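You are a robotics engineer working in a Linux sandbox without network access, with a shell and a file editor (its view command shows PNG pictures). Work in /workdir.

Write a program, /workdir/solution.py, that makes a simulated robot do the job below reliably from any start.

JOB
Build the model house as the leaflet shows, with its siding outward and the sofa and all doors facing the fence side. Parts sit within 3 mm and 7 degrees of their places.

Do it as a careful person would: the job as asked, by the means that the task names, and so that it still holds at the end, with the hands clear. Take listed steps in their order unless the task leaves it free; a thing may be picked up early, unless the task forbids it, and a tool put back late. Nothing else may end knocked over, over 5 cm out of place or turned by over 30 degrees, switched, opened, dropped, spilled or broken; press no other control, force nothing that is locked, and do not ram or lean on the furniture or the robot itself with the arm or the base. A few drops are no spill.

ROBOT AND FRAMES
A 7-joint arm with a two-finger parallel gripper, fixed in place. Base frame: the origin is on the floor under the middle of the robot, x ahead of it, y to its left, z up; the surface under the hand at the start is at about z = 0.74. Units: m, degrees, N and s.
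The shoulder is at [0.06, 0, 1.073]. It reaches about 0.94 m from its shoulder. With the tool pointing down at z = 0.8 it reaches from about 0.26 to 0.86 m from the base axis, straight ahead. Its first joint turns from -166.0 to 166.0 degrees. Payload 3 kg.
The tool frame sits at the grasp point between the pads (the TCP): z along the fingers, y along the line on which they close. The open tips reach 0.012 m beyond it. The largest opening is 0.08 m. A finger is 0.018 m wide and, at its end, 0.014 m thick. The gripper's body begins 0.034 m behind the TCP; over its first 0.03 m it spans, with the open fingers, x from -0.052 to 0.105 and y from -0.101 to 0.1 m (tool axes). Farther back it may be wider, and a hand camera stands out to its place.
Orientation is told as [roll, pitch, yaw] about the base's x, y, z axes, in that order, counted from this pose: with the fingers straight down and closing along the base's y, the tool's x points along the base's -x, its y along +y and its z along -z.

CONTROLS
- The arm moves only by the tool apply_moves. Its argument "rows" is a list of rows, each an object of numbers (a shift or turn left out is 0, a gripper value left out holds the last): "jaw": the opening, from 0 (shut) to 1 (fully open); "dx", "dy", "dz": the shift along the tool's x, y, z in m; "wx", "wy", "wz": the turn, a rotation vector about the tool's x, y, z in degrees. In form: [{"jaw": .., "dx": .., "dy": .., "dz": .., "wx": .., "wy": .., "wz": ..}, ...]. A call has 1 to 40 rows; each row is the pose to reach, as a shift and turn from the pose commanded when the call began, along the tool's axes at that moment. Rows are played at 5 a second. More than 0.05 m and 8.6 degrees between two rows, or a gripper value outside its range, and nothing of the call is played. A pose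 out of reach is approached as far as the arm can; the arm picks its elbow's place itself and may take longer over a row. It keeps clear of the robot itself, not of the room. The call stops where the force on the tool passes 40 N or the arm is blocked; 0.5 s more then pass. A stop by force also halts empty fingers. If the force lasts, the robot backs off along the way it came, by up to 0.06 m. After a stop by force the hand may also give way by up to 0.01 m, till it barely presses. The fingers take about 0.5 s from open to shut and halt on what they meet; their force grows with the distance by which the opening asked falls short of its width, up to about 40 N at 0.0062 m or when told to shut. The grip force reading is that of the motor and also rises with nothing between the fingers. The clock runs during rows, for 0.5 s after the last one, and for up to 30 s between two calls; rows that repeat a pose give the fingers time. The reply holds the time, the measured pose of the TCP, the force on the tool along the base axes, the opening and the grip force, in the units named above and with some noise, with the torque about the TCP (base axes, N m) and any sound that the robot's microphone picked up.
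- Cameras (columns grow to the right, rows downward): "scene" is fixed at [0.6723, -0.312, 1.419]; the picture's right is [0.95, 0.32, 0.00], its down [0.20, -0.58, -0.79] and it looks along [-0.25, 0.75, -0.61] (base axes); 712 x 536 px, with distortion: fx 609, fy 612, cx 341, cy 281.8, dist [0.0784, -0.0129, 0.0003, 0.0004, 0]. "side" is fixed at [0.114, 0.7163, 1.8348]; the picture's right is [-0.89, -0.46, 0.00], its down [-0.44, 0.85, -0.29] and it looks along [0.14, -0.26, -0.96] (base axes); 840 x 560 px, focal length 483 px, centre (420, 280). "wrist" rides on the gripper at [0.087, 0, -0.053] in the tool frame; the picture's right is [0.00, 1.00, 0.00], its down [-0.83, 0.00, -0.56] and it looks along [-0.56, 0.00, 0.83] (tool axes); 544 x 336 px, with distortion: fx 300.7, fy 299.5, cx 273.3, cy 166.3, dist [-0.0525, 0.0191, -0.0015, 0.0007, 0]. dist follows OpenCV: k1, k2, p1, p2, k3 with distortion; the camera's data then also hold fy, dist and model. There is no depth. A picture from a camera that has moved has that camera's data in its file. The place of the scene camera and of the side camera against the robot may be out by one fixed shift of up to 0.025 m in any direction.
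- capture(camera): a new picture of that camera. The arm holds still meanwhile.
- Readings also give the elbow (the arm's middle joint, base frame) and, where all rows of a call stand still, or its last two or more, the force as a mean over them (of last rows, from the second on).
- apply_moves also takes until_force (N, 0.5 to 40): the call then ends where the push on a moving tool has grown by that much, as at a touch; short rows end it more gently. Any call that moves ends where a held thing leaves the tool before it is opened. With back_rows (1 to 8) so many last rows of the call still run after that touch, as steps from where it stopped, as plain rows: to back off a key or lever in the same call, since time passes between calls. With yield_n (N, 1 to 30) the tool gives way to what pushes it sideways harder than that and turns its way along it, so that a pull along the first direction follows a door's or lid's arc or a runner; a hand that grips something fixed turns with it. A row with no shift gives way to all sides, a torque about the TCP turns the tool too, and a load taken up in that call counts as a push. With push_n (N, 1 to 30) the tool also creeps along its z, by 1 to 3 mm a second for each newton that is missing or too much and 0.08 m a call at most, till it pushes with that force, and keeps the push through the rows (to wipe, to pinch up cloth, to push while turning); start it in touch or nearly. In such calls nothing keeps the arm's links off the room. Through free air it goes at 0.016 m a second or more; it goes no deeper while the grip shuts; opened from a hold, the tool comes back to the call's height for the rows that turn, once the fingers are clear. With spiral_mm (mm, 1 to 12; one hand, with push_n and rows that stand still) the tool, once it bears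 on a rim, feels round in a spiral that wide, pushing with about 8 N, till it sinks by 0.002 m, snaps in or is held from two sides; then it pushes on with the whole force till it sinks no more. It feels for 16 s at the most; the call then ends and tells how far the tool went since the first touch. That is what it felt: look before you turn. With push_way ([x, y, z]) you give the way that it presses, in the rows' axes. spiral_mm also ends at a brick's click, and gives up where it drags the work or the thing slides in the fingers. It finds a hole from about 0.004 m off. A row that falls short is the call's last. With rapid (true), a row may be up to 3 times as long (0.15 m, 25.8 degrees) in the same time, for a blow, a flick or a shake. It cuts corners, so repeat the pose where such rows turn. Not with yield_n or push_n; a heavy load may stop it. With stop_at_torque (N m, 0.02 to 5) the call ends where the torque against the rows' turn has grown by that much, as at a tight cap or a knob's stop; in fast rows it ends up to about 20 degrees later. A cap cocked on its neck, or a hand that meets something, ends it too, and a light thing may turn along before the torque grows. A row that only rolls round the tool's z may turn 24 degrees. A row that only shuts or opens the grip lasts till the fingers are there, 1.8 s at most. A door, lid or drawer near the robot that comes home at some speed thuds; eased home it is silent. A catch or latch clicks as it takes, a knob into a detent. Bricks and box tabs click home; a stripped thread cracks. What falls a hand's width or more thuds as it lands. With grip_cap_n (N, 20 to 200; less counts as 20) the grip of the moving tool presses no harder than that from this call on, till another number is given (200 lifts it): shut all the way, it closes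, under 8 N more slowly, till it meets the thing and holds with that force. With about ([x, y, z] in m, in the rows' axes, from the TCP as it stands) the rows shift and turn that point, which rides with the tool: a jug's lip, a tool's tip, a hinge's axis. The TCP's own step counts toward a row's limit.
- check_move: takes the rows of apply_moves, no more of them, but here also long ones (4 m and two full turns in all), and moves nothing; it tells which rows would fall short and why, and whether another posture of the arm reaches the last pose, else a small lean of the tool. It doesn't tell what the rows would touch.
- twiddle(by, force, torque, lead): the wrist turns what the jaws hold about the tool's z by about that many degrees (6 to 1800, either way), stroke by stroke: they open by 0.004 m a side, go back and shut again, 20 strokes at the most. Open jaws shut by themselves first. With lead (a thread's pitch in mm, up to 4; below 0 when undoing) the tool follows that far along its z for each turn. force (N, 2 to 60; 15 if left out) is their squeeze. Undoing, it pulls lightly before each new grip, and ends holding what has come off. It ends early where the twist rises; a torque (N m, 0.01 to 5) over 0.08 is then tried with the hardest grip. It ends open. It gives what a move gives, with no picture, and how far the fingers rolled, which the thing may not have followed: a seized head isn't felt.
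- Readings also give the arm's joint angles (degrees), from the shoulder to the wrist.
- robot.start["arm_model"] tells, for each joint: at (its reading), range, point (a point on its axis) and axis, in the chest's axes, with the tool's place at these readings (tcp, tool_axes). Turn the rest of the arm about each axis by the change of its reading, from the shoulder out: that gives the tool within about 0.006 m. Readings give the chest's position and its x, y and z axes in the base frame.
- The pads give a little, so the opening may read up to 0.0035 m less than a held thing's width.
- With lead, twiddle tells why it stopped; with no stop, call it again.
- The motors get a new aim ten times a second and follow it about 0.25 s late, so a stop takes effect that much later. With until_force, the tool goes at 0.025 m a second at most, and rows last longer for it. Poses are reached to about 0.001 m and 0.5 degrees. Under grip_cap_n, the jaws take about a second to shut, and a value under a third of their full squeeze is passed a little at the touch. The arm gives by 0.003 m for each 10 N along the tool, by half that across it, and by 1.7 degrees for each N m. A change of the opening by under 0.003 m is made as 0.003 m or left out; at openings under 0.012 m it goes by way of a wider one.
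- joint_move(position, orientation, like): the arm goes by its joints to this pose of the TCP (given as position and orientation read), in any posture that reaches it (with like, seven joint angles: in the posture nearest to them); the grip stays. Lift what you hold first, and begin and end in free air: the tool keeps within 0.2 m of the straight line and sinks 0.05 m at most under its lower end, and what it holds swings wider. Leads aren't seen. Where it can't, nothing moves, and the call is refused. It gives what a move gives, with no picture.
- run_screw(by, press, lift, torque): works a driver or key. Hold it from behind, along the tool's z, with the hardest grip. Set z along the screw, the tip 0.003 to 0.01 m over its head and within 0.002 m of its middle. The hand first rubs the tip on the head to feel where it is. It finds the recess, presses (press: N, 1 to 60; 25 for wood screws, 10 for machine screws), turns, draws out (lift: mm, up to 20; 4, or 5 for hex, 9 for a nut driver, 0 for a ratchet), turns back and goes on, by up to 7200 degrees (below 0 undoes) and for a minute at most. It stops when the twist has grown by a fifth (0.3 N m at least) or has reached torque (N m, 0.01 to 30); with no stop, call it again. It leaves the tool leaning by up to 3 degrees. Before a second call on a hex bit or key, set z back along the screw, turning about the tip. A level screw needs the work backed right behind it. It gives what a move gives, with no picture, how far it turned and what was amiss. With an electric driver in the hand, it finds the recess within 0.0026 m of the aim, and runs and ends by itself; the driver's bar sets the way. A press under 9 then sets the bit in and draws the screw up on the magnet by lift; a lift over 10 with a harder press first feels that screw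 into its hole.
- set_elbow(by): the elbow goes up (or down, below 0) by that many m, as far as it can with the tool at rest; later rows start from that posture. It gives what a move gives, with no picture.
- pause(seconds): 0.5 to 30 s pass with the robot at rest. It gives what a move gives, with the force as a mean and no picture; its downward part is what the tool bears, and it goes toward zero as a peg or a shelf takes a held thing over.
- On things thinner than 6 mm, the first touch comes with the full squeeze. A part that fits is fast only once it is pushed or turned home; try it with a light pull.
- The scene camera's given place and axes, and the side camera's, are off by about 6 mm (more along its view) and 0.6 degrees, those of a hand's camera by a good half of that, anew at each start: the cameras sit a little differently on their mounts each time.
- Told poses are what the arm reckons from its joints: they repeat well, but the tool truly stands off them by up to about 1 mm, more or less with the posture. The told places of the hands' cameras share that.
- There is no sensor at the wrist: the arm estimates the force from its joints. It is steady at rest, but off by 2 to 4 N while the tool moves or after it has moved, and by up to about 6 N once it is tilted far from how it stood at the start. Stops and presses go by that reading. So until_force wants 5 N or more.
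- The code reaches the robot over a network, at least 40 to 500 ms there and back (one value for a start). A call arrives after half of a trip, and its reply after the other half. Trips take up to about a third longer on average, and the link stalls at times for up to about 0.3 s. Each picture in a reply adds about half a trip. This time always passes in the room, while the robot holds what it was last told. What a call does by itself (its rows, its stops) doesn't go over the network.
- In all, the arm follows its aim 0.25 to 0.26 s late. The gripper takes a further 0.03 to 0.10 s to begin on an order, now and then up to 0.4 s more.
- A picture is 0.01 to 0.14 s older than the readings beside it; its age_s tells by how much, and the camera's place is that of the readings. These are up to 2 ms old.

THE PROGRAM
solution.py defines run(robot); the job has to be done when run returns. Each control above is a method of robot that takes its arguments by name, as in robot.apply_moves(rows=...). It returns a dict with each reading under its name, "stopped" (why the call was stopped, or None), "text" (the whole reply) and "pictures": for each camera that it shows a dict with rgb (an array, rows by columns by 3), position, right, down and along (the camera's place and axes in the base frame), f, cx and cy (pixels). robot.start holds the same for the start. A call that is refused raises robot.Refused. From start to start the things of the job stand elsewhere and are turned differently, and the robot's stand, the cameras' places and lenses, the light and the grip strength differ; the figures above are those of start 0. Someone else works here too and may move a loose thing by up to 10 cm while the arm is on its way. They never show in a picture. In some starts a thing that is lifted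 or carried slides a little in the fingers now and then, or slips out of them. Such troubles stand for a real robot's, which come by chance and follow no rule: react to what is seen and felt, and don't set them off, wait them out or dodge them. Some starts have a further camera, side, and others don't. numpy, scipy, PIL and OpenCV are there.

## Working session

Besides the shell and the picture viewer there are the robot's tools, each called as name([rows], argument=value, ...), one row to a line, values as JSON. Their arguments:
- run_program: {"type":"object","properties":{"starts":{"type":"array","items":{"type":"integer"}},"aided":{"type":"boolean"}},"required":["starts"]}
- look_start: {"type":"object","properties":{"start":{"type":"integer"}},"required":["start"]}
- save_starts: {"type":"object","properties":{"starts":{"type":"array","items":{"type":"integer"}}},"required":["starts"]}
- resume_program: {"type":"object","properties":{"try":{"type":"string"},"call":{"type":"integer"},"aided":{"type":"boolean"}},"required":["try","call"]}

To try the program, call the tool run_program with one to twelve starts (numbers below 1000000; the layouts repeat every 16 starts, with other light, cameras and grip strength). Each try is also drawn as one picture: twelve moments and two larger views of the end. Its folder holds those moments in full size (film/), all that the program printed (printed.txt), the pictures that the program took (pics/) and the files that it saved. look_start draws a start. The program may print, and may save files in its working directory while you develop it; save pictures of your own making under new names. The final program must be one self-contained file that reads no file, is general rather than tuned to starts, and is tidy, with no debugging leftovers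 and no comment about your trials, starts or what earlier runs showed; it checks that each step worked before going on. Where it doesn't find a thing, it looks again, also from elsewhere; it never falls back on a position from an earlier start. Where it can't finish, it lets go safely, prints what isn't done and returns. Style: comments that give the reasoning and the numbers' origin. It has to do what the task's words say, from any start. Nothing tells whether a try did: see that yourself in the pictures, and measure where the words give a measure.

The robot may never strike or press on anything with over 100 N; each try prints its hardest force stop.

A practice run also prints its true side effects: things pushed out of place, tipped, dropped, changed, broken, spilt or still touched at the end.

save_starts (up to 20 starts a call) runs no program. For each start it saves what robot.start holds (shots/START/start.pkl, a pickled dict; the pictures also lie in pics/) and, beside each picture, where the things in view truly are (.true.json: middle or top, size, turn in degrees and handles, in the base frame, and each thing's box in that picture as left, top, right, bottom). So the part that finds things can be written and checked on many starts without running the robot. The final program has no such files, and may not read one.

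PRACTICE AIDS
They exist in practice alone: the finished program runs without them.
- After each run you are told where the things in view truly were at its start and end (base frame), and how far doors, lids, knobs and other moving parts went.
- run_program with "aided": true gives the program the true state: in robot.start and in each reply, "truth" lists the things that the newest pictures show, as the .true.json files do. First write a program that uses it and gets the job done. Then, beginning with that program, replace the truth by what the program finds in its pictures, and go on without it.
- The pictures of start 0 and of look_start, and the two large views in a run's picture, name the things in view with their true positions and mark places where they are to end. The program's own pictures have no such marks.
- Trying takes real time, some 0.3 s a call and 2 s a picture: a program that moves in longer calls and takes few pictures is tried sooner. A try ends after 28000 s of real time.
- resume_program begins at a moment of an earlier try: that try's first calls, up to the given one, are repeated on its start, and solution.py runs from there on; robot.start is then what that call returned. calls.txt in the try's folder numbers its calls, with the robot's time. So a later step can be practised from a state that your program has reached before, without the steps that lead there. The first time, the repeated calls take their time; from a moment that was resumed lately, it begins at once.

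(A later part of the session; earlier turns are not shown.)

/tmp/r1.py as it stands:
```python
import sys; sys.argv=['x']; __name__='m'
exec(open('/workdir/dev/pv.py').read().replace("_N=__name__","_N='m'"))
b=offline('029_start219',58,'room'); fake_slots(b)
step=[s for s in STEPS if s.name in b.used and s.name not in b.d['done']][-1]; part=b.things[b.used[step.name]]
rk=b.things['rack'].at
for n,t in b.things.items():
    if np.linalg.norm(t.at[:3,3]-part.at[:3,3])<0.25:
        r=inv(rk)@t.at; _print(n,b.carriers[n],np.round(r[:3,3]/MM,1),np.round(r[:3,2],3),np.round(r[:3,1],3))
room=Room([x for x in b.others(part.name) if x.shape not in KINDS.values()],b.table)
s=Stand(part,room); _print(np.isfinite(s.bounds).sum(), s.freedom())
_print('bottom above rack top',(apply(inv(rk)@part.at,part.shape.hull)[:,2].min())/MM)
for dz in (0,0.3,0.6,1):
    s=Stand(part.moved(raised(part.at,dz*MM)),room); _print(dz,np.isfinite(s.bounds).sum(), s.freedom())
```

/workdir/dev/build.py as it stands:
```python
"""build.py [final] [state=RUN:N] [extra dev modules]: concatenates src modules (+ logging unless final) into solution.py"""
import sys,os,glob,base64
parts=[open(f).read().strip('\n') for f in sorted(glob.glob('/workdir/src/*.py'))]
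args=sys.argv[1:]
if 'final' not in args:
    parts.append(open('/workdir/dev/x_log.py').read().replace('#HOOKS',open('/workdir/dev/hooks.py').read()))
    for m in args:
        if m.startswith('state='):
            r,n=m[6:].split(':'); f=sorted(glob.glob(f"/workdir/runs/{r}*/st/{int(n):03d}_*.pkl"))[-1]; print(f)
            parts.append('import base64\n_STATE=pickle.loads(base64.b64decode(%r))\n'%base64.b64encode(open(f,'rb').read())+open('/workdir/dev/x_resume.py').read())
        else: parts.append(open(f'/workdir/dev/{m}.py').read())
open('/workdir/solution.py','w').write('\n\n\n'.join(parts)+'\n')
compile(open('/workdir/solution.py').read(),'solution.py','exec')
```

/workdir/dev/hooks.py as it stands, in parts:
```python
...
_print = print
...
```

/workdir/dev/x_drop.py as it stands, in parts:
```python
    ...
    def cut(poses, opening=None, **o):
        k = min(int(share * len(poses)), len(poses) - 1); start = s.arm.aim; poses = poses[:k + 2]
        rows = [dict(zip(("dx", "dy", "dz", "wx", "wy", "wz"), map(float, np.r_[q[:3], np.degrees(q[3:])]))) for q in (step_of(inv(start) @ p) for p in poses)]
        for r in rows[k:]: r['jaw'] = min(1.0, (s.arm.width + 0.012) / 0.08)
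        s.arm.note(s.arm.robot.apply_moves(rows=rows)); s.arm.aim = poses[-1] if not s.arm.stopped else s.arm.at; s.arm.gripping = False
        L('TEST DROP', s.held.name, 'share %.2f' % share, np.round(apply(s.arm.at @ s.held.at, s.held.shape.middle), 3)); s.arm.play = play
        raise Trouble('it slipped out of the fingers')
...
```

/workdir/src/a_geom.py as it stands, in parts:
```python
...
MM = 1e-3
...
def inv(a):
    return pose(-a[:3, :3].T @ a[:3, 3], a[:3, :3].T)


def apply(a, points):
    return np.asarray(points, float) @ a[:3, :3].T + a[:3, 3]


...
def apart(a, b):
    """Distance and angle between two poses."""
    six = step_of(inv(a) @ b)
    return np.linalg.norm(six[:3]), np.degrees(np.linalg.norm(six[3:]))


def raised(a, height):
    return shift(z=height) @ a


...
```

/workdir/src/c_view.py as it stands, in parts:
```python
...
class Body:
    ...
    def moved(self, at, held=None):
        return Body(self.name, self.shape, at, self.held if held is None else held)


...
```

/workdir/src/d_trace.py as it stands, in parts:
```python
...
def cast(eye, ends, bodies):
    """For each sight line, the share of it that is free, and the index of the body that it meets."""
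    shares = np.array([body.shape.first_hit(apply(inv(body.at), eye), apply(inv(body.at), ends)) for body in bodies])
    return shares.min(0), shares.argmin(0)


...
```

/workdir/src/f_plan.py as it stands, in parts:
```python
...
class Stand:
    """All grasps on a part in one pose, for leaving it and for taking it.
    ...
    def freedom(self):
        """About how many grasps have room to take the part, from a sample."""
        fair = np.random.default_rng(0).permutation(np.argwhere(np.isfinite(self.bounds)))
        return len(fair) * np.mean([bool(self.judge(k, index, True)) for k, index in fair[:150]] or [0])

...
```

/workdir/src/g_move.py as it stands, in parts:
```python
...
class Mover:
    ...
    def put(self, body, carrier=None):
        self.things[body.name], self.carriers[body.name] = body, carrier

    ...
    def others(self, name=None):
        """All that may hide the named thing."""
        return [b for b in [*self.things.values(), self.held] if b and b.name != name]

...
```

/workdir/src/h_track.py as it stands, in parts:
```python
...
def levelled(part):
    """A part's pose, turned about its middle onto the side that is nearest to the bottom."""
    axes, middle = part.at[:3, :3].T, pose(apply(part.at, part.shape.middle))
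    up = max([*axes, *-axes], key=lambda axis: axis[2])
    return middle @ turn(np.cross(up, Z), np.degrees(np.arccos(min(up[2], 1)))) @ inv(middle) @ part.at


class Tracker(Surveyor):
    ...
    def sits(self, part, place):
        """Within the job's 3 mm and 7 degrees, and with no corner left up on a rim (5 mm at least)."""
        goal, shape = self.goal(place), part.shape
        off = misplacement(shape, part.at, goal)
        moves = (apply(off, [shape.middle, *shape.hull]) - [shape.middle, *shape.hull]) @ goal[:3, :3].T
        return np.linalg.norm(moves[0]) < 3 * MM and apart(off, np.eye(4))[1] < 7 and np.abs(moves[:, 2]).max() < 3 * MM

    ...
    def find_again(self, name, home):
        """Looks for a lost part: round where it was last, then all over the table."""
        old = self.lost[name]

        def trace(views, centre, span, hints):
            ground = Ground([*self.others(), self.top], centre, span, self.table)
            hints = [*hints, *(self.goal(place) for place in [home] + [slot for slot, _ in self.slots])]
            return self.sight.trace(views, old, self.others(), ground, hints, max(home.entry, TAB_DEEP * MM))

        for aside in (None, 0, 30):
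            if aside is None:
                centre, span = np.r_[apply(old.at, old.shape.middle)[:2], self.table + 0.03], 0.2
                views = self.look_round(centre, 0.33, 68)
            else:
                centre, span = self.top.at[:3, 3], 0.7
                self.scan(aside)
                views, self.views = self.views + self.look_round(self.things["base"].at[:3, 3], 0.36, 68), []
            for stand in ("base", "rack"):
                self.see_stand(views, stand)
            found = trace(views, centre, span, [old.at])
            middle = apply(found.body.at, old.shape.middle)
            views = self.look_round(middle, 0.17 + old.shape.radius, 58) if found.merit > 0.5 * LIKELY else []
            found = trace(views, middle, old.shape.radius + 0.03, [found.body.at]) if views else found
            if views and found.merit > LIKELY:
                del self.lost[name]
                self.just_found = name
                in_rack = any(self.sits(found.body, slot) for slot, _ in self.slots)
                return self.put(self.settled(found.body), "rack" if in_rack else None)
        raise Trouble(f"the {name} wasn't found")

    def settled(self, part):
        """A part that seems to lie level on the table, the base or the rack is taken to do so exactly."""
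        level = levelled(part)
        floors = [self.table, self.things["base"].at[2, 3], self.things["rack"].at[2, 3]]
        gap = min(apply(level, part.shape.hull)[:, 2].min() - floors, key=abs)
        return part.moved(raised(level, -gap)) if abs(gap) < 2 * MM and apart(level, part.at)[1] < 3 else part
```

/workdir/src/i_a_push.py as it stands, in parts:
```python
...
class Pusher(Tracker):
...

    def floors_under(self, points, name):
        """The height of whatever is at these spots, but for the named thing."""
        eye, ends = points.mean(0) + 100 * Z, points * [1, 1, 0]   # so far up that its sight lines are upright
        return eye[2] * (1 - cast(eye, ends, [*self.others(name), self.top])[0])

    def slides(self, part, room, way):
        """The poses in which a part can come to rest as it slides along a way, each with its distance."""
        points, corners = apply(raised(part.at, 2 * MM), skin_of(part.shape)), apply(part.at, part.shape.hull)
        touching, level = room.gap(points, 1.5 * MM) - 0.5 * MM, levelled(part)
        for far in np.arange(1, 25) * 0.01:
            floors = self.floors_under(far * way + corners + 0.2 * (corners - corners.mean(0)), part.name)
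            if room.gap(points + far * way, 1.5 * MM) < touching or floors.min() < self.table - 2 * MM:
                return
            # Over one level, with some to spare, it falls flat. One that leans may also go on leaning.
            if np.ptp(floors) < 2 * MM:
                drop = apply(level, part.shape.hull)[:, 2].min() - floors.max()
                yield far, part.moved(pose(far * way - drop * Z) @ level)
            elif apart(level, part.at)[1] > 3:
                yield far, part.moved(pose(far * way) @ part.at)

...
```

```bash
cd /workdir && grep -E "TAKE|PRINT|PLACED|trace|PUSH|MAKE|PULLED|TEST DROP|GAVE" runs/029_start219/log.txt | cut -c1-220 | head -50; cat src/d_trace.py
```

```text
[9 459s cpu16]   trace wall 2 e0.90 p0.79 [0.513 0.451 0.759] up [ 0.   -1.   -0.01] vs truth [-0.1 -0.1 -1.7] yaw 0.5 tilt 90
[18 491s cpu27]   trace wall 2 e0.87 p0.72 [0.513 0.45  0.76 ] up [ 0.   -1.   -0.01] vs truth [-0.  -0.  -1.5] yaw 0.4 tilt 90
[18 491s cpu30] MAKE ROOM wall 2
[18 491s cpu30] TAKE wall 3 c0.2 w6 a256 at [ 0.  0. 57.] lean -0 j7 -63 up [-0.  0.  1.]
[23 516s cpu31] PRINT left wall: it isn't where it was
[31 532s cpu46]   trace wall 3 e0.84 p0.58 [0.552 0.446 0.788] up [0.   0.17 0.99] vs truth [-0.5 -0.1 -1.5] yaw -0.1 tilt 10
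[40 564s cpu59]   trace wall 3 e0.84 p0.68 [0.552 0.446 0.787] up [0.   0.18 0.98] vs truth [-0.2  0.2 -1.7] yaw -0.0 tilt 10
[40 564s cpu61] MAKE ROOM wall 2
[40 564s cpu69] PRINT left wall: there is no way to take it to its place
[49 606s cpu81]   trace wall 2 e0.94 p0.88 [0.513 0.45  0.76 ] up [ 0.   -1.   -0.01] vs truth [-0.   0.  -1.6] yaw 0.6 tilt 90
[58 636s cpu91]   trace wall 2 e0.94 p0.84 [0.513 0.451 0.759] up [ 0.   -1.   -0.01] vs truth [-0.   0.1 -1.7] yaw 0.5 tilt 90
[58 636s cpu92] MAKE ROOM wall 2
[58 636s cpu93] PRINT left wall: there is no way to take it to its place
[67 666s cpu104]   trace wall 2 e0.93 p0.88 [0.513 0.451 0.76 ] up [ 0.01 -1.   -0.01] vs truth [-0.  -0.2 -1.1] yaw 0.5 tilt 90
[76 695s cpu114]   trace wall 2 e0.94 p0.84 [0.513 0.451 0.76 ] up [ 0.   -1.   -0.01] vs truth [-0.  -0.  -1.6] yaw 0.5 tilt 90
[86 726s cpu116]   PLACED sofa e0.77 p0.63 -0.3 -0.1 -0.2 0.5 -0.0 -1.1 vs truth [-0.9 -0.2 -1.8] yaw -1.5 tilt 0
[86 726s cpu117]   PLACED heater e0.72 p0.40 0.4 -0.0 1.2 0.2 -0.4 0.3 vs truth [-0.6  0.2  0.2] yaw -0.0 tilt 0
[86 726s cpu119] MAKE ROOM wall 2
[86 726s cpu120] PRINT left wall: there is no way to take it to its place
[95 749s cpu132]   trace wall 2 e0.93 p0.88 [0.513 0.451 0.76 ] up [-0.   -1.   -0.01] vs truth [-0.2  0.2 -1.7] yaw 0.6 tilt 90
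[104 779s cpu143]   trace wall 2 e0.94 p0.84 [0.513 0.451 0.76 ] up [ 0.   -1.   -0.01] vs truth [-0.   0.1 -1.6] yaw 0.5 tilt 90
[104 779s cpu145] MAKE ROOM wall 2
[104 779s cpu146] TAKE wall 3 c1.0 w6 a256 at [ 0.  0. 57.] lean 10 j7 -53 up [0.   0.18 0.98]
[124 828s cpu148]   PLACED wall 3 e0.85 p0.84 0.1 0.2 0.3 0.3 0.1 -0.1 vs truth [-0.7 -0.1 -1.6] yaw -0.1 tilt 0
[124 828s cpu150] MAKE ROOM wall 2
[124 828s cpu151] TAKE wall 1 c0.2 w6 a256 at [ 0.  0. 57.] lean -0 j7 -60 up [-0.  0.  1.]
[143 864s cpu153]   PLACED wall 1 e0.82 p0.83 -0.9 0.5 1.0 0.5 -0.3 0.1 vs truth [-0.3 -0.2 -0.8] yaw 0.1 tilt 0
[143 864s cpu155] MAKE ROOM wall 2
[143 864s cpu156] TAKE wall 4 c0.2 w6 a256 at [ 0.  0. 57.] lean -0 j7 -65 up [-0.  0.  1.]
[163 906s cpu160]   PLACED wall 4 e0.84 p0.83 -0.3 0.3 0.8 0.5 -0.3 -0.1 vs truth [-0.6 -0.5 -0.9] yaw -0.1 tilt 0
[163 906s cpu162] TAKE wall 2 c14.3 w70 a13 at [-27. -13.  27.] lean 50 j7 -34 up [ 0. -1. -0.]
[183 946s cpu165]   PLACED wall 2 e0.83 p0.81 0.3 -0.9 0.2 -0.1 -0.0 -0.2 vs truth [-0.7  0.2 -1.8] yaw -89.1 tilt 90
[183 946s cpu166] TAKE wall 2 c6.2 w6 a256 at [ 0.  0. 53.] lean 50 j7 51 up [-1.  0.  0.]
[203 987s cpu170]   PLACED wall 2 e0.90 p0.60 -0.5 -0.3 0.1 -0.3 0.1 -0.2 vs truth [-0.7  1.5 -1.8] yaw 0.5 tilt 0
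[203 987s cpu170] PRINT left wall: it doesn't get nearer to its place
[211 1004s cpu172]   PLACED sofa e0.77 p0.64 -0.4 -0.2 -0.1 0.4 0.5 -0.5 vs truth [-1.2  0.2 -2. ] yaw -0.8 tilt 0
[211 1004s cpu172]   PLACED heater e0.75 p0.41 0.4 0.0 0.7 0.3 -0.4 0.0 vs truth [-0.8  0.6 -0.6] yaw -0.0 tilt 0
[211 1004s cpu175]   PLACED wall 2 e0.87 p0.64 -0.4 -0.1 0.2 -0.1 -0.0 -0.2 vs truth [-0.8  1.  -2. ] yaw 0.4 tilt 0
# ---------------------------------------------------------------- finding a part that has fallen
# It may lie any way, on anything. So many thousand poses are tried against
# whatever the pictures show that the known things don't explain.

@functools.cache
def coat_of(shape, count=700):
    """Points on a shape's surface with their normals and paints; any leading share is spread evenly."""
    hulls, dice = [ConvexHull(corners) for corners in shape.corners], np.random.default_rng(0)
    faces = np.concatenate([hull.points[hull.simplices] for hull in hulls])
    areas = np.linalg.norm(np.cross(faces[:, 1] - faces[:, 0], faces[:, 2] - faces[:, 0]), axis=1) / 2
    pick = dice.choice(len(faces), 8 * count, p=areas / areas.sum())
    points = (dice.dirichlet(np.ones(3), len(pick))[..., None] * faces[pick]).sum(1)
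    normals = np.concatenate([hull.equations[:, :3] for hull in hulls])[pick]
    bare = shape.clearance(points + 0.2 * MM * normals) > 0
    coat, order, free = np.c_[points, 0.01 * normals][bare], [0], np.inf
    while len(order) < count:
        free = np.minimum(free, np.linalg.norm(coat - coat[order[-1]], axis=1))
        order.append(free.argmax())
    nearest = cKDTree(np.c_[shape.spot_points, 0.01 * shape.spot_normals] * [1, 1, 1, 3, 3, 3]).query(
        coat[order] * [1, 1, 1, 3, 3, 3])[1]
    return coat[order, :3], coat[order, 3:] / 0.01, shape.spot_paints[nearest], areas.sum() * bare.mean()


def cast(eye, ends, bodies):
    """For each sight line, the share of it that is free, and the index of the body that it meets."""
    shares = np.array([body.shape.first_hit(apply(inv(body.at), eye), apply(inv(body.at), ends)) for body in bodies])
    return shares.min(0), shares.argmin(0)


def carried(poses, points):
    """Points at each of many poses, as (axis, pose, point)."""
    return (poses[:, :3, :3] @ points.T + poses[:, :3, 3:]).transpose(1, 0, 2)


class Ground:
    """The heights of the known things round a point."""

    def __init__(self, bodies, centre, span, floor):
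        self.bodies, self.floor = bodies, floor
        self.corner, line = centre[:2] - span, np.arange(0, 2 * span, CELL)
        self.cells = np.stack(np.meshgrid(*(self.corner[:, None] + line), [floor], indexing="ij"), -1)[:, :, 0]
        eye = np.r_[centre[:2], floor + 100]   # so far up that its sight lines are upright
        self.cells[..., 2] += 100 * (1 - cast(eye, self.cells.reshape(-1, 3), bodies)[0].reshape(len(line), -1))
        # A point within a cell of a wall's side may lie beside that wall or on it.
        self.low, self.high = (f(self.cells[..., 2], 3) for f in (ndimage.minimum_filter, ndimage.maximum_filter))

    def gaps(self, poses, shape):
        """How far a shape at each pose is over the things at most and at least, and over the table."""
        x, y, z = carried(poses, np.r_[shape.hull[::1 + len(shape.hull) // 24], coat_of(shape)[0][:60]])
        i, j = (np.clip(np.round((a - low) / CELL).astype(int), 0, len(self.low) - 1)
                for a, low in zip((x, y), self.corner))
        return (z - self.low[i, j]).min(1), (z - self.high[i, j]).min(1), z.min(1) - self.floor

    def amiss(self, poses, shape, entry):
        """By how much each pose floats, or sinks in deeper than a slot would let it."""
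        most, least, table = self.gaps(poses, shape)
        return np.maximum(0, np.max([least - 2 * MM, -most - entry - 1 * MM, -table - 1 * MM], axis=0))


class Backdrop:
    """A picture, at half size, as evidence for a shape against the known things."""
    DOUBT = 0.1       # how alike a paint counts at worst
    CHANCE = 0.25     # what a line scores in the ridges by chance
    UNSEEN = -0.3     # what a hidden spot scores: a part is seldom hidden from all sides
    USUAL = 0.3       # the distance from which a picture counts as one
    EDGE_WORTH = 0.012   # an edge found weighs as much as a strip of paint this wide

    def __init__(self, sight, view, shape, others):
        self.view, self.shape, self.camera = view, shape, view.tool @ sight.mount
        others = [body.moved(view.tool @ body.at, False) if body.held else body
                  for body in [*others, *fingers(view.opening)]]
        tint = view.tint[::2, ::2].reshape(-1, 3)
        size = view.tint[::2, ::2].shape[:2]
        lens = np.r_[np.c_[np.diag(view.focal), view.centre], [[0, 0, 1]]]
        rays = cv2.undistortPoints(2.0 * np.indices(size)[::-1].reshape(2, -1).T[:, None].copy(), lens, view.dist)
        rays = np.c_[rays[:, 0], np.ones(len(tint))] @ self.camera[:3, :3].T
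        depth, met = cast(self.camera[:3, 3], self.camera[:3, 3] + rays, others)
        explained, plain = np.zeros((2, len(tint)), np.float32)
        known_edges = np.zeros((8, *size), np.uint8)
        for k, body in enumerate(others):
            own = np.flatnonzero((met == k) & (depth < 1))
            if len(own) and body.shape.paints:
                points = apply(inv(body.at), self.camera[:3, 3] + depth[own, None] * rays[own])
                places, paints = body.shape.paint_map
                spots = cKDTree(places).query(points, k=4)[1]
                for paint in set(paints):
                    near = (paints == paint)[spots].any(1)
                    explained[own] = np.maximum(explained[own], near * sight.likeness(tint[own], paint))
                plain[own] = 1
                _, _, uv, normal = sight.outline(view, body, others, spacing=2)
                for aside in (-1, 0, 1):
                    known_edges[(way_of(normal) + aside) % 8, *(uv[:, ::-1] / 2).astype(int).T] = 1
        square = np.ones((3, 3), np.uint8)
        explained, plain = cv2.dilate(explained.reshape(size), square), cv2.erode(plain.reshape(size), square)
        self.depth = cv2.dilate(depth.reshape(size).astype(np.float32), square)
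        self.paints, self.paint_of = np.unique(coat_of(shape)[2], return_inverse=True)
        alike = np.array([sight.likeness(tint, paint).reshape(size) for paint in self.paints])
        self.colour = np.where(plain, np.log((alike + self.DOUBT) / (explained + self.DOUBT)), self.UNSEEN)
        self.open = plain * (1 - np.array([cv2.dilate(mask, square) for mask in known_edges]))
        self.edges = {slack: (view.ridges(slack)[:, ::2, ::2] - self.CHANCE) * self.open for slack in (2, 4)}

    def lookup(self, points):
        """Rows and columns of camera points (axis first), whether they are in sight, and their pixels."""
        uv, inside = self.view.pixels(points.reshape(3, -1).T)
        column, row = (uv.T * inside / 2 + 0.5).astype(int).reshape(2, *points.shape[1:])
        inside = inside.reshape(row.shape) & (points[2] < self.depth[row, column] + 2 * MM)
        return row, column, inside

    def oddness(self, points):
        """How much the picture looks like a piece of the shape at these points; NaN where they are hidden."""
        image = np.maximum(self.colour.max(0), 0) + 2 * np.maximum(self.edges[2].max(0), 0)
        row, column, inside = self.lookup(apply(inv(self.camera), points).T)
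        return np.where(inside, image[row, column], np.nan)

    def score(self, poses, count, slack):
        """The evidence for each pose, from so many samples of paint and of edge."""
        shape, poses = self.shape, (inv(self.camera) @ poses).astype(np.float32)
        eyes = -(poses[:, None, :3, 3] @ poses[:, :3, :3])[:, 0]
        points, normals, _, area = coat_of(shape)
        facing = np.maximum(eyes @ normals[:count].T - (normals * points).sum(1)[:count], 0)
        points = carried(poses, points[:count])
        row, column, inside = self.lookup(points)
        # Each sample counts by the pixels that it stands for.
        pixels = facing * self.USUAL ** 2 / np.maximum(points[2], 0.1) ** 3
        paint = np.where(inside, self.colour[self.paint_of[:count], row, column], self.UNSEEN) * pixels
        k = np.argsort(shape.rank)[:count]
        f1, f2 = (eyes @ n[k].T - (n[k] * shape.points[k]).sum(1) > 0 for n in (shape.n1, shape.n2))
        points, ahead = carried(poses, shape.sharp[k]), (poses[:, :3, :3] @ shape.along[k].T).transpose(1, 0, 2)
        ahead = ahead[:2] - points[:2] * ahead[2] / points[2]
        row, column, inside = self.lookup(points)
        edges = self.edges[slack][way_of(np.stack([-ahead[1], ahead[0]], -1)), row, column] * np.hypot(*ahead)
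        edges = edges * inside * ((f1 != f2) | (f1 & ~shape.rim_only[k])) * self.USUAL / points[2]
        return paint.mean(1) + edges.mean(1) * len(shape.points) * MM * self.EDGE_WORTH / area


class Tracer(Finder):
    """Finds a part however it lies."""
    dice = np.random.default_rng(0)

    def scattered(self, backdrops, shape, ground, count):
        """Poses of all kinds that rest on the ground where the pictures show something odd."""
        width = np.sort(shape.high - shape.low)[1]
        odd = np.array([b.oddness(ground.cells.reshape(-1, 3) + 0.2 * width * Z) for b in backdrops])
        odd = (np.nansum(odd, 0) / (np.isfinite(odd).sum(0) + 1)).reshape(ground.low.shape)
        odd = ndimage.gaussian_filter(odd, width / CELL / 3).ravel() ** 4 + 1e-12
        poses = np.tile(np.eye(4), (count, 1, 1))
        # Half of them lie level on a side; the others lean, as against something.
        lean = self.dice.normal(size=(count, 3)) * [0.35, 0.35, 0] * (np.arange(count) % 2)[:, None]
        turns = Rotation.from_rotvec(lean) * Rotation.from_rotvec(np.outer(self.dice.uniform(0, 2 * np.pi, count), Z))
        poses[:, :3, :3] = turns.as_matrix() @ self.dice.choice(SQUARE_TURNS, count)
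        poses[:, :3, 3] = (self.dice.choice(ground.cells.reshape(-1, 3), count, p=odd / odd.sum())
                           - poses[:, :3, :3] @ shape.middle)
        poses[:, 2, 3] -= ground.gaps(poses, shape)[0]
        return poses

    def shaken(self, poses, shape, size, copies):
        """Copies of each pose, moved at random by about this size; the first copy stays."""
        moves = self.dice.normal(size=(len(poses), copies, 6)) * size * np.repeat([1, 1 / shape.radius], 3)
        moves *= self.dice.uniform(0.2, 1.5, (len(poses), copies, 1))
        moves[:, ::2, 2:5] = moves[:, 0] = 0
        out = np.repeat(poses[:, None], copies, axis=1)
        out[..., :3, :3] = Rotation.from_rotvec(moves[..., 3:].reshape(-1, 3)).as_matrix().reshape(
            -1, copies, 3, 3) @ out[..., :3, :3]
        out[..., :3, 3] += moves[..., :3] + (poses[:, None, :3, :3] - out[..., :3, :3]) @ shape.middle
        return out

    def trace(self, views, body, others, ground, hints, entry):
        """The best Finding of a part. hints: poses that it is likely to have; entry: how deep it may sit."""
        shape, sizes = body.shape, body.shape.high - body.shape.low
        backdrops = [Backdrop(self, view, shape, ground.bodies) for view in views]
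        # A part turned over within its own outline looks much the same.
        flips = np.array([pose(shape.middle - rot @ shape.middle, rot) for rot in SQUARE_TURNS
                          if (np.abs(np.abs(rot @ sizes) - sizes) < 0.45 * sizes).all()])

        def score(poses, count, slack):
            return np.concatenate([sum(b.score(some, count, slack) for b in backdrops)
                                   - ground.amiss(some, shape, entry) / (20 * MM)
                                   for some in np.array_split(poses, 1 + len(poses) * count // 100000)])

        def bettered(poses, keep, size, count, slack):
            poses = poses[np.argsort(-score(poses, count, slack))[:keep]]
            for shrink in (1, 1, 0.8, 0.8, 0.6, 0.6, 0.45, 0.45):
                tries = self.shaken(poses, shape, shrink * size, 24)
                best = score(tries.reshape(-1, 4, 4), count, slack).reshape(len(poses), -1).argmax(1)
                poses = tries[np.arange(len(poses)), best]
            return poses[np.argsort(-score(poses, count, slack))]

        def best_fit(poses):
            bodies = [self.fit(views, body.moved(at), others, (3, 3, 3, 4, 4, 4), (5, 3, 2))[0] for at in poses]
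            found = [self.judge(views, b, others) for b in bodies]
            totals = score(np.array([b.at for b in bodies]), 700, 2) + [f.merit for f in found]
            return found[totals.argmax()]

        coarse = 2 * MM + shape.radius / 12
        poses = bettered(self.scattered(backdrops, shape, ground, 30000), 80, coarse, 100, 4)
        poses = np.r_[(distinct(poses, shape, 5)[:, None] @ flips).reshape(-1, 4, 4), hints]
        poses = bettered(distinct(bettered(poses, 60, 0.6 * coarse, 250, 4), shape, 10), 10, 0.25 * coarse, 700, 2)
        best = best_fit(distinct(poses, shape, 4)).body.at
        poses = bettered(distinct(best @ flips, shape, 24), 5, 0.25 * coarse, 700, 2)
        return best_fit([best, *poses])


def misplacement(shape, at, goal):
    """How far a part is from another pose, or from one that looks the same: as a pose in that one's frame."""
    off = inv(goal) @ at
    yaw = yaw_of(off)
    return turn(Z, (wrap(yaw, shape.period) if shape.period else 0) - yaw) @ off


def distinct(poses, shape, count):
    """The first few of these poses that really differ."""
    out = []
    for at in poses:
        offs = (misplacement(shape, at, other) for other in out)
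        if len(out) < count and all(np.abs(apply(off, shape.hull) - shape.hull).max() > 0.3 * shape.radius
                                    for off in offs):
            out.append(at)
    return np.array(out)
```

```bash
cd /workdir && cp -r src bak/src_030 && PYTHONPATH=. python - <<'E'
from dev.ed import *
sub('src/h_track.py','''                in_rack = any(self.sits(found.body, slot) for slot, _ in self.slots)
                return self.put(self.settled(found.body), "rack" if in_rack else None)
''','''                if any(self.sits(found.body, slot) for slot, _ in self.slots):
                    return self.put(found.body, "rack")
                return self.put(found.body if self.sits(found.body, home) else self.settled(found.body))
''')
cut('src/h_track.py','    def settled(self, part):',None,'''    def floors_under(self, points, name):
        """The height of whatever is at these spots, but for the named thing."""
        eye, ends = points.mean(0) + 100 * Z, points * [1, 1, 0]   # so far up that its sight lines are upright
        return eye[2] * (1 - cast(eye, ends, [*self.others(name), self.top])[0])

    def settled(self, part):
        """A part that seems to lie level on something is taken to do so exactly: nothing here is under 4 mm thick."""
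        level = levelled(part)
        corners = apply(level, part.shape.hull)
        gap = min(corners[:, 2].min() - self.floors_under(corners, part.name), key=abs)
        return part.moved(raised(level, -gap)) if abs(gap) < 3.5 * MM and apart(level, part.at)[1] < 3 else part
''')
cut('src/i_a_push.py','    def floors_under(self, points, name):','    def slides(self','')
E
sed -n 50,62p src/i_a_push.py; cat >> /tmp/r1.py <<'E'
p=b.settled(part); _print('settled',(apply(inv(rk)@p.at,part.shape.hull)[:,2].min())/MM, Stand(p,room).freedom())
E
python /tmp/r1.py | tail -1; cat dev/x_resume.py dev/x_one.py dev/x_drop.py; cat dev/hooks.py
```

```text
                self.follow(rack.moved(pose((self.arm.aim - start)[:3, 3]) @ rack.at))
                self.pulled = True
                return

    def slides(self, part, room, way):
        """The poses in which a part can come to rest as it slides along a way, each with its distance."""
        points, corners = apply(raised(part.at, 2 * MM), skin_of(part.shape)), apply(part.at, part.shape.hull)
        touching, level = room.gap(points, 1.5 * MM) - 0.5 * MM, levelled(part)
        for far in np.arange(1, 25) * 0.01:
            floors = self.floors_under(far * way + corners + 0.2 * (corners - corners.mean(0)), part.name)
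            if room.gap(points + far * way, 1.5 * MM) < touching or floors.min() < self.table - 2 * MM:
                return
            # Over one level, with some to spare, it falls flat. One that leans may also go on leaning.
settled -0.2658802895601337 85.32
def _restore(b):
    d = _STATE; dec = lambda x: x and Body(x[0], _SHAPES[x[1]], x[2], x[3])
    b.things = {x[0]: dec(x) for x in d['things']}; b.carriers = d['carriers']; b.held = dec(d['held']); b.sight.mount = d['mount']; b.sight.table_tint = d['white']
    b.table = d['table']; b.used = dict(d['built']); b.arm.gripping = bool(b.held); b.arm.aim = d['aim']; b.arm.skew = d['skew']; b.arm.at = d['skew'] @ b.arm.at; b.unknown = TALLEST['loose part']; b.views = []
    b.top = Body('table', TABLE_TOP, d['top']); b.lost = {x[0]: dec(x) for x in d['lost']}; b.done = [s for s in STEPS if s.name in d['done']]
    b.slots = [(Place('rack', (*s, 0, y), 8), l) for (s, y), l in zip(itertools.product(RACK_FENCE_SLOTS + RACK_WALL_SLOTS, (0, 180)), d['slots'])]
    if 'old' in d: b.lost[d['old'][0]] = Body(d['old'][0], _SHAPES[d['old'][1]], d['result'])
    return b
Surveyor.survey = _restore
_init = Arm.__init__
def _arm_init(s, robot):
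    robot.start = {**robot.start, 'pictures': {'wrist': dict(rgb=np.zeros((8, 8, 3)), f=1, cx=0, cy=0, right=Y, down=X, along=-Z, position=Z)}} if 'position' in robot.start else robot.start
    _init(s, robot); s.told_ahead = _STATE.get('ahead', 0)
Arm.__init__ = _arm_init
_insist = Builder.insist
Builder.insist = lambda s, step: 1 if step in s.done else _insist(s, step)
# dev: only the next step
def _one(s):
    s.pulled = True
    step = next(x for x in STEPS if x not in s.done and x.name in s.used)
    s.insist(step); s.mend()
Builder.build = _one
# dev experiment: lets each part go once, somewhere on its carry, to exercise the recovery
_dice = np.random.default_rng(int(abs(hash(float(time.time())) + os.getpid()) % 1e6)); _dropped = set()
_travel = Mover.travel
def _dropping_travel(s, target, opening=None):
    if not s.held or s.held.name in _dropped or not _DROP(s.held.name): return _travel(s, target, opening)
    _dropped.add(s.held.name); path = s.way_to(target, None, CLEAR)
    if not path: return _travel(s, target, opening)
    play = s.arm.play; share = _dice.uniform(0, 1.1)
    def cut(poses, opening=None, **o):
        k = min(int(share * len(poses)), len(poses) - 1); start = s.arm.aim; poses = poses[:k + 2]
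        rows = [dict(zip(("dx", "dy", "dz", "wx", "wy", "wz"), map(float, np.r_[q[:3], np.degrees(q[3:])]))) for q in (step_of(inv(start) @ p) for p in poses)]
        for r in rows[k:]: r['jaw'] = min(1.0, (s.arm.width + 0.012) / 0.08)
        s.arm.note(s.arm.robot.apply_moves(rows=rows)); s.arm.aim = poses[-1] if not s.arm.stopped else s.arm.at; s.arm.gripping = False
        L('TEST DROP', s.held.name, 'share %.2f' % share, np.round(apply(s.arm.at @ s.held.at, s.held.shape.middle), 3)); s.arm.play = play
        raise Trouble('it slipped out of the fingers')
    s.arm.play = cut; s.arm.go(path)
Mover.travel = _dropping_travel
_DROP = lambda name, memo={}: memo.setdefault(name, _dice.uniform() < 0.55)
FARTHEST = 0.795
_insist0 = Builder.insist
def _go_on(s, step):
    try: return _insist0(s, step)
    except (Trouble, KeyError) as t:
        L('GAVE UP', step.name, t); _dump(s, 'gaveup')
        if s.held: s.finish(); s.held = None
        s.lost.clear(); return 1
Builder.insist = _go_on
_wrap(Surveyor, 'candidates', after=lambda s, r, c, v, name, *a: L('cand', name, [_F(f) for f in r]))
_wrap(Surveyor, 'confirm', after=lambda s, r, c, v, f: L('  confirm', f.body.name, r is not None))
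_wrap(Surveyor, 'calibrate', after=lambda s, r, c: L('calibrated', fmt(inv(TOLD_MOUNT) @ s.sight.mount), 'table %.4f' % s.table, _vs_truth(s.things['base'], s)))
_wrap(Surveyor, 'survey', after=lambda s, r, c: (L('surveyed', [(_sn(b.shape), round(wrap(yaw_of(b.at) - yaw_of(s.things['rack'].at)))) for b in s.things.values() if 'wall' in b.name]), _dump(s, 'survey')))
_wrap(Arm, 'jump', before=lambda s, *a: L('GO ROUND'))
def _lean(t): return np.degrees(np.arccos(-t[2, 2] * 0.99999)) * (1 if t[2, 0] > 0 else -1)
def _leg(s, leg, *a):
    g = leg.grasp; t = leg.start.at @ leg.take.like @ g.tool
    L('TAKE' if g.square is g else 'TAKE PINCH', leg.start.name, 'c%.1f w%.0f a%d at %s lean %.0f j7 %.0f up %s' % (leg.cost, g.width / MM, g.area, np.round(g.tool[:3, 3] / MM), _lean(t), reach_for(t)[0][6], np.round(leg.start.at[2, :3], 2)))
_wrap(Builder, 'take', before=_leg, after=lambda s, r, c, leg, *a: L('  taken w %.1f off %s' % (s.arm.width / MM, fmt(s.held.at @ leg.grasp.tool))))
def _sd(s, place):
    h = s.hold_at(place)
    if h and place.carrier in (None, 'rack') or h and abs(_lean(s.goal(place) @ h.like @ s.leg.grasp.tool)) > 5: L('  TO', place.carrier, np.round(place.at[:2, 3] / MM), 'up', np.round(place.rest[2, :3], 2), 'lean %.0f' % _lean(s.goal(place) @ h.like @ s.leg.grasp.tool))
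_wrap(Builder, 'set_down', before=_sd)
_wrap(Builder, 'do', before=lambda s, step: _dump(s, 'do_' + step.name.replace(' ', '_')))
_wrap(Tracker, 'see_part', after=lambda s, r, c, v, n: (L('  see_part', _F(r), fmt(inv(s.things[n].at) @ r.body.at), _vs_truth(r.body, s)), _dump(s, 'part')))
_wrap(Tracker, 'see_stand', before=lambda s, v, n: (s.things[n], _S['n']), after=lambda s, r, c, v, n: L('  see_stand' if c[1] == _S['n'] else '  STAND SOUGHT', n, _F(s.sight.judge(v, s.things[n], s.others(n))), fmt(inv(c[0].at) @ s.things[n].at)))
_wrap(Finder, 'locate', after=lambda s, r, c, *a, **k: _S.setdefault('found', []).append(r[0]))
def _seen(s, r, c, v, n, p):
    f = max(_S['found'], key=lambda f: f.merit + LEAD / 2 * s.sits(f.body, p))
    L('  PLACED' if r else '  NOT PLACED', n, _F(f), fmt(inv(s.things[n].at) @ f.body.at), _vs_truth(f.body, s)); len(v) <= 2 and _dump(s, 'placed')
_wrap(Tracker, 'seen_at', before=lambda *a: _S.update(found=[]), after=_seen)
def _after_go(s, r, c, path, opening=None, row=0, **o):
    if o.get('until_force'): L('  push%d' % o['until_force'], 'ok' if r else 'STOP', 'at-end %s F %s' % (np.round((s.at[:3, 3] - path[-1][:3, 3]) * 1000, 1), s.force))
_wrap(Arm, 'go', after=_after_go)
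_wrap(Tracker, 'see_held', before=lambda s, v, blocked: s.held, after=lambda s, r, c, v, blocked: (L('  see_held', _F(s.sight.judge([v], s.held, s.others(c.name))), fmt(s.held.at @ inv(c.at)), 'MOVED' if np.abs(apply(s.held.at, c.shape.hull) - apply(c.at, c.shape.hull)).max() > 0.002 else '', _vs_truth(s.held.moved(s.arm.at @ s.held.at), s)), _dump(s, 'held')))
_wrap(Arm, 'feel_down', before=lambda s, *a: s.at, after=lambda s, r, c, *a: L('  SPIRAL', np.round((s.at - c)[:3, 3] * 1000, 1), fmt(inv(c) @ s.at)))
_wrap(Surveyor, 'fences_on', after=lambda s, r, c, *a: L('  fences_on', [_F(f) for f in r]))
_wrap(Surveyor, 'walls_on', after=lambda s, r, c, *a: L('  walls_on', [_F(f) for f in r]))
_wrap(Arm, 'look', after=lambda s, r, c: setattr(r, 'n', _S['n']))
def _traced(sight, r, c, views, body, others, ground, hints, entry):
    b = _S['b']; L('  trace', body.name, _F(r), np.round(apply(r.body.at, body.shape.middle), 3), 'up', np.round(r.body.at[2, :3], 2), _vs_truth(r.body, b))
    _dump(b, 'trace', views=[(v.n, v.opening) for v in views], old=(body.name, _sn(body.shape), body.at), corner=ground.corner, span=len(ground.low) * CELL / 2, hints=hints, entry=entry, result=r.body.at)
_wrap(Tracer, 'trace', after=_traced)
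_wrap(Builder, '__init__', after=lambda s, r, c, robot: _S.update(b=s))
_wrap(Builder, 'finish', after=lambda s, r, c: (L('DONE', len(s.done), 'MB', __import__('resource').getrusage(0).ru_maxrss // 1024), _dump(s, 'end')))
_print = print
def print(*a, **k):
    if 'file' not in k: L('PRINT', *a)
    _print(*a, **k)
_wrap(Pusher, 'pull_rack', before=lambda s: s.things['rack'].at, after=lambda s, r, c: np.abs(c - s.things['rack'].at).max() > 0 and L('PULLED', np.round((s.things['rack'].at - c)[:3, 3] / MM)))
_wrap(Builder, 'make_room', before=lambda s, part, home: (L('MAKE ROOM', part.name), _dump(s, 'room')))
_wrap(Pusher, 'plan_push', after=lambda s, r, c, part: r and (L('PUSH', part.name, 'by', np.round(r[1] / MM), 'on top' * r[2], 'stance', np.round(stance(r[0]))), _dump(s, 'push')))
```

```bash
cd /workdir && ls runs/028_start222/st | grep -E "^13[0-9]|^12[0-9]"; grep -E "TAKE|PRINT|PLACED|trace|PUSH|MAKE|PULLED|TEST DROP|GAVE" runs/028_start222/log.txt | cut -c1-200 | sed -n 1,40p; python dev/build.py state=028_start222:132 x_one
```

```text
1209_trace.pkl
1234_trace.pkl
123_trace.pkl
1243_trace.pkl
1269_trace.pkl
1294_trace.pkl
1303_trace.pkl
1328_trace.pkl
132_do_door_wall.pkl
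132_do_right_wall.pkl
132_gaveup.pkl
132_room.pkl
132_trace.pkl
1353_trace.pkl
1362_trace.pkl
137_part.pkl
1387_trace.pkl
[34 107s cpu53] TAKE sofa c2.0 w44 a192 at [ 0.  0. 19.] lean -0 j7 -99 up [0. 0. 1.]
[60 155s cpu56]   PLACED sofa e0.77 p0.61 -0.2 0.1 0.5 -0.2 -0.2 -0.7 vs truth [0.1 0.4 0.8] yaw -0.3 tilt 0
[60 155s cpu59] TAKE heater c0.4 w18 a96 at [ 0.  0. 30.] lean -0 j7 -3 up [0. 0. 1.]
[82 198s cpu61]   PLACED heater e0.68 p0.47 -0.1 -0.3 0.1 0.7 0.3 -0.1 vs truth [-0.8  0.4 -0.9] yaw 0.0 tilt 0
[82 198s cpu62] TAKE wall 2 c0.2 w6 a256 at [ 0.  0. 53.] lean -0 j7 -15 up [0. 0. 1.]
[90 217s cpu63] PULLED [-24. -26.   0.]
[102 240s cpu66]   PLACED wall 2 e0.79 p0.67 0.1 -0.2 -0.0 -0.1 -0.4 0.4 vs truth [-0.8  0.2 -1.6] yaw 0.9 tilt 0
[102 240s cpu66] TAKE wall 3 c0.4 w6 a256 at [ 0.  0. 57.] lean -0 j7 -18 up [0. 0. 1.]
[113 266s cpu67] TEST DROP wall 3 share 0.91 [0.555 0.28  0.828]
[113 266s cpu67] PRINT right wall: it slipped out of the fingers
[123 287s cpu82]   trace wall 3 e0.81 p0.92 [0.574 0.311 0.782] up [ 0.04 -0.81  0.58] vs truth [-0.8 -0.5 -0.9] yaw -0.1 tilt 55
[132 321s cpu97]   trace wall 3 e0.83 p0.93 [0.574 0.311 0.782] up [ 0.04 -0.81  0.58] vs truth [-0.5 -0.5 -1. ] yaw -0.2 tilt 55
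[132 321s cpu99] MAKE ROOM wall 3
[132 321s cpu159] PRINT right wall: there is no way to take it to its place
[132 321s cpu161] MAKE ROOM wall 3
[132 321s cpu222] PRINT right wall: there is no way to take it to its place
[132 321s cpu225] MAKE ROOM wall 3
[132 321s cpu288] PRINT right wall: there is no way to take it to its place
[132 321s cpu291] MAKE ROOM wall 3
[132 321s cpu351] PRINT right wall: there is no way to take it to its place
[132 321s cpu354] MAKE ROOM wall 3
[132 321s cpu415] PRINT right wall: there is no way to take it to its place
[132 321s cpu418] MAKE ROOM wall 3
[132 321s cpu479] PRINT right wall: there is no way to take it to its place
[132 321s cpu482] MAKE ROOM wall 3
[132 321s cpu545] PRINT right wall: there is no way to take it to its place
[132 321s cpu545] GAVE UP right wall the right wall couldn't be built in
[132 321s cpu547] TAKE wall 1 c0.2 w6 a256 at [ 0.  0. 57.] lean -0 j7 -11 up [-0.  0.  1.]
[152 394s cpu551]   PLACED wall 1 e0.85 p0.82 -0.1 0.7 0.1 0.6 -0.1 -0.2 vs truth [ 0.1 -0.3 -1.3] yaw 0.3 tilt 0
[152 394s cpu552] TAKE wall 4 c2.6 w6 a224 at [ 0.  0. 60.] lean 0 j7 -201 up [-0.  0.  1.]
[162 423s cpu553] TEST DROP wall 4 share 0.96 [0.6   0.345 0.881]
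[162 423s cpu553] PRINT window wall: it slipped out of the fingers
[170 438s cpu567]   trace wall 4 e0.89 p0.88 [0.643 0.352 0.758] up [-0.   -0.87  0.49] vs truth [-1.1 -0.4 -1.4] yaw -0.4 tilt 61
[179 472s cpu581]   trace wall 4 e0.90 p0.88 [0.643 0.352 0.758] up [-0.   -0.87  0.49] vs truth [-1.  -0.4 -1.1] yaw -0.4 tilt 61
[179 472s cpu583] MAKE ROOM wall 4
[179 472s cpu593] PRINT window wall: there is no way to take it to its place
[179 472s cpu597] MAKE ROOM wall 4
[179 472s cpu610] PRINT window wall: there is no way to take it to its place
[179 472s cpu613] MAKE ROOM wall 4
[179 472s cpu625] PRINT window wall: there is no way to take it to its place
/workdir/runs/028_start222/st/132_trace.pkl
```

resume_program(try="028_start222", call=132, aided=true)

```text
start 222: the program ran to its end; ended at 996 s after 232 calls; force stops 0; side effects: none; picture: runs/031_start222/film.png
truly, at the start (base frame, m): garden base middle [0.522, 0.267, 0.75], turned -89.0 degrees; end wall middle [0.468, 0.633, 0.789], turned -108.0 degrees; end wall middle [0.511, 0.619, 0.789], turned -108.0 degrees; window wall middle [0.554, 0.605, 0.785], turned -108.0 degrees; door wall middle [0.425, 0.646, 0.785], turned -108.0 degrees; fence panel middle [0.632, 0.628, 0.768], turned -108.0 degrees; fence panel middle [0.605, 0.542, 0.768], turned -108.0 degrees; model sofa middle [0.358, 0.424, 0.753], turned 64.0 degrees; model water heater middle [0.352, 0.255, 0.763], turned -70.0 degrees; attic floor middle [0.55, 0.005, 0.753], turned -90.0 degrees; house roof middle [0.423, -0.007, 0.768], turned -89.0 degrees; chimney middle [0.284, 0.442, 0.761], turned 169.0 degrees; model garage middle [0.636, -0.194, 0.762], turned 58.0 degrees; garage roof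 middle [0.388, -0.175, 0.748], turned -107.0 degrees; model pool middle [0.268, 0.233, 0.75], turned -22.0 degrees; model doghouse middle [0.73, -0.062, 0.755], turned -73.0 degrees
truly, at the end (base frame, m): garden base middle [0.522, 0.267, 0.75], turned -89.0 degrees; end wall middle [0.553, 0.406, 0.791], turned -179.0 degrees; end wall middle [0.556, 0.28, 0.791], turned 2.0 degrees; window wall middle [0.533, 0.584, 0.785], turned -107.0 degrees; door wall middle [0.404, 0.623, 0.785], turned -107.0 degrees; fence panel middle [0.611, 0.608, 0.768], turned -107.0 degrees; fence panel middle [0.585, 0.521, 0.768], turned -107.0 degrees; model sofa middle [0.562, 0.362, 0.768], turned -89.0 degrees; model water heater middle [0.569, 0.31, 0.776], turned 168.0 degrees; attic floor middle [0.55, 0.005, 0.753], turned -90.0 degrees; house roof middle [0.423, -0.007, 0.768], turned -89.0 degrees; chimney middle [0.284, 0.442, 0.761], turned 169.0 degrees; model garage middle [0.636, -0.194, 0.762], turned 58.0 degrees; garage roof middle [0.388, -0.175, 0.748], turned -107.0 degrees; model pool middle [0.268, 0.233, 0.75], turned -22.0 degrees; model doghouse middle [0.73, -0.062, 0.755], turned -73.0 degrees
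right wall: it slipped out of the fingers
heater: it isn't where it was
```

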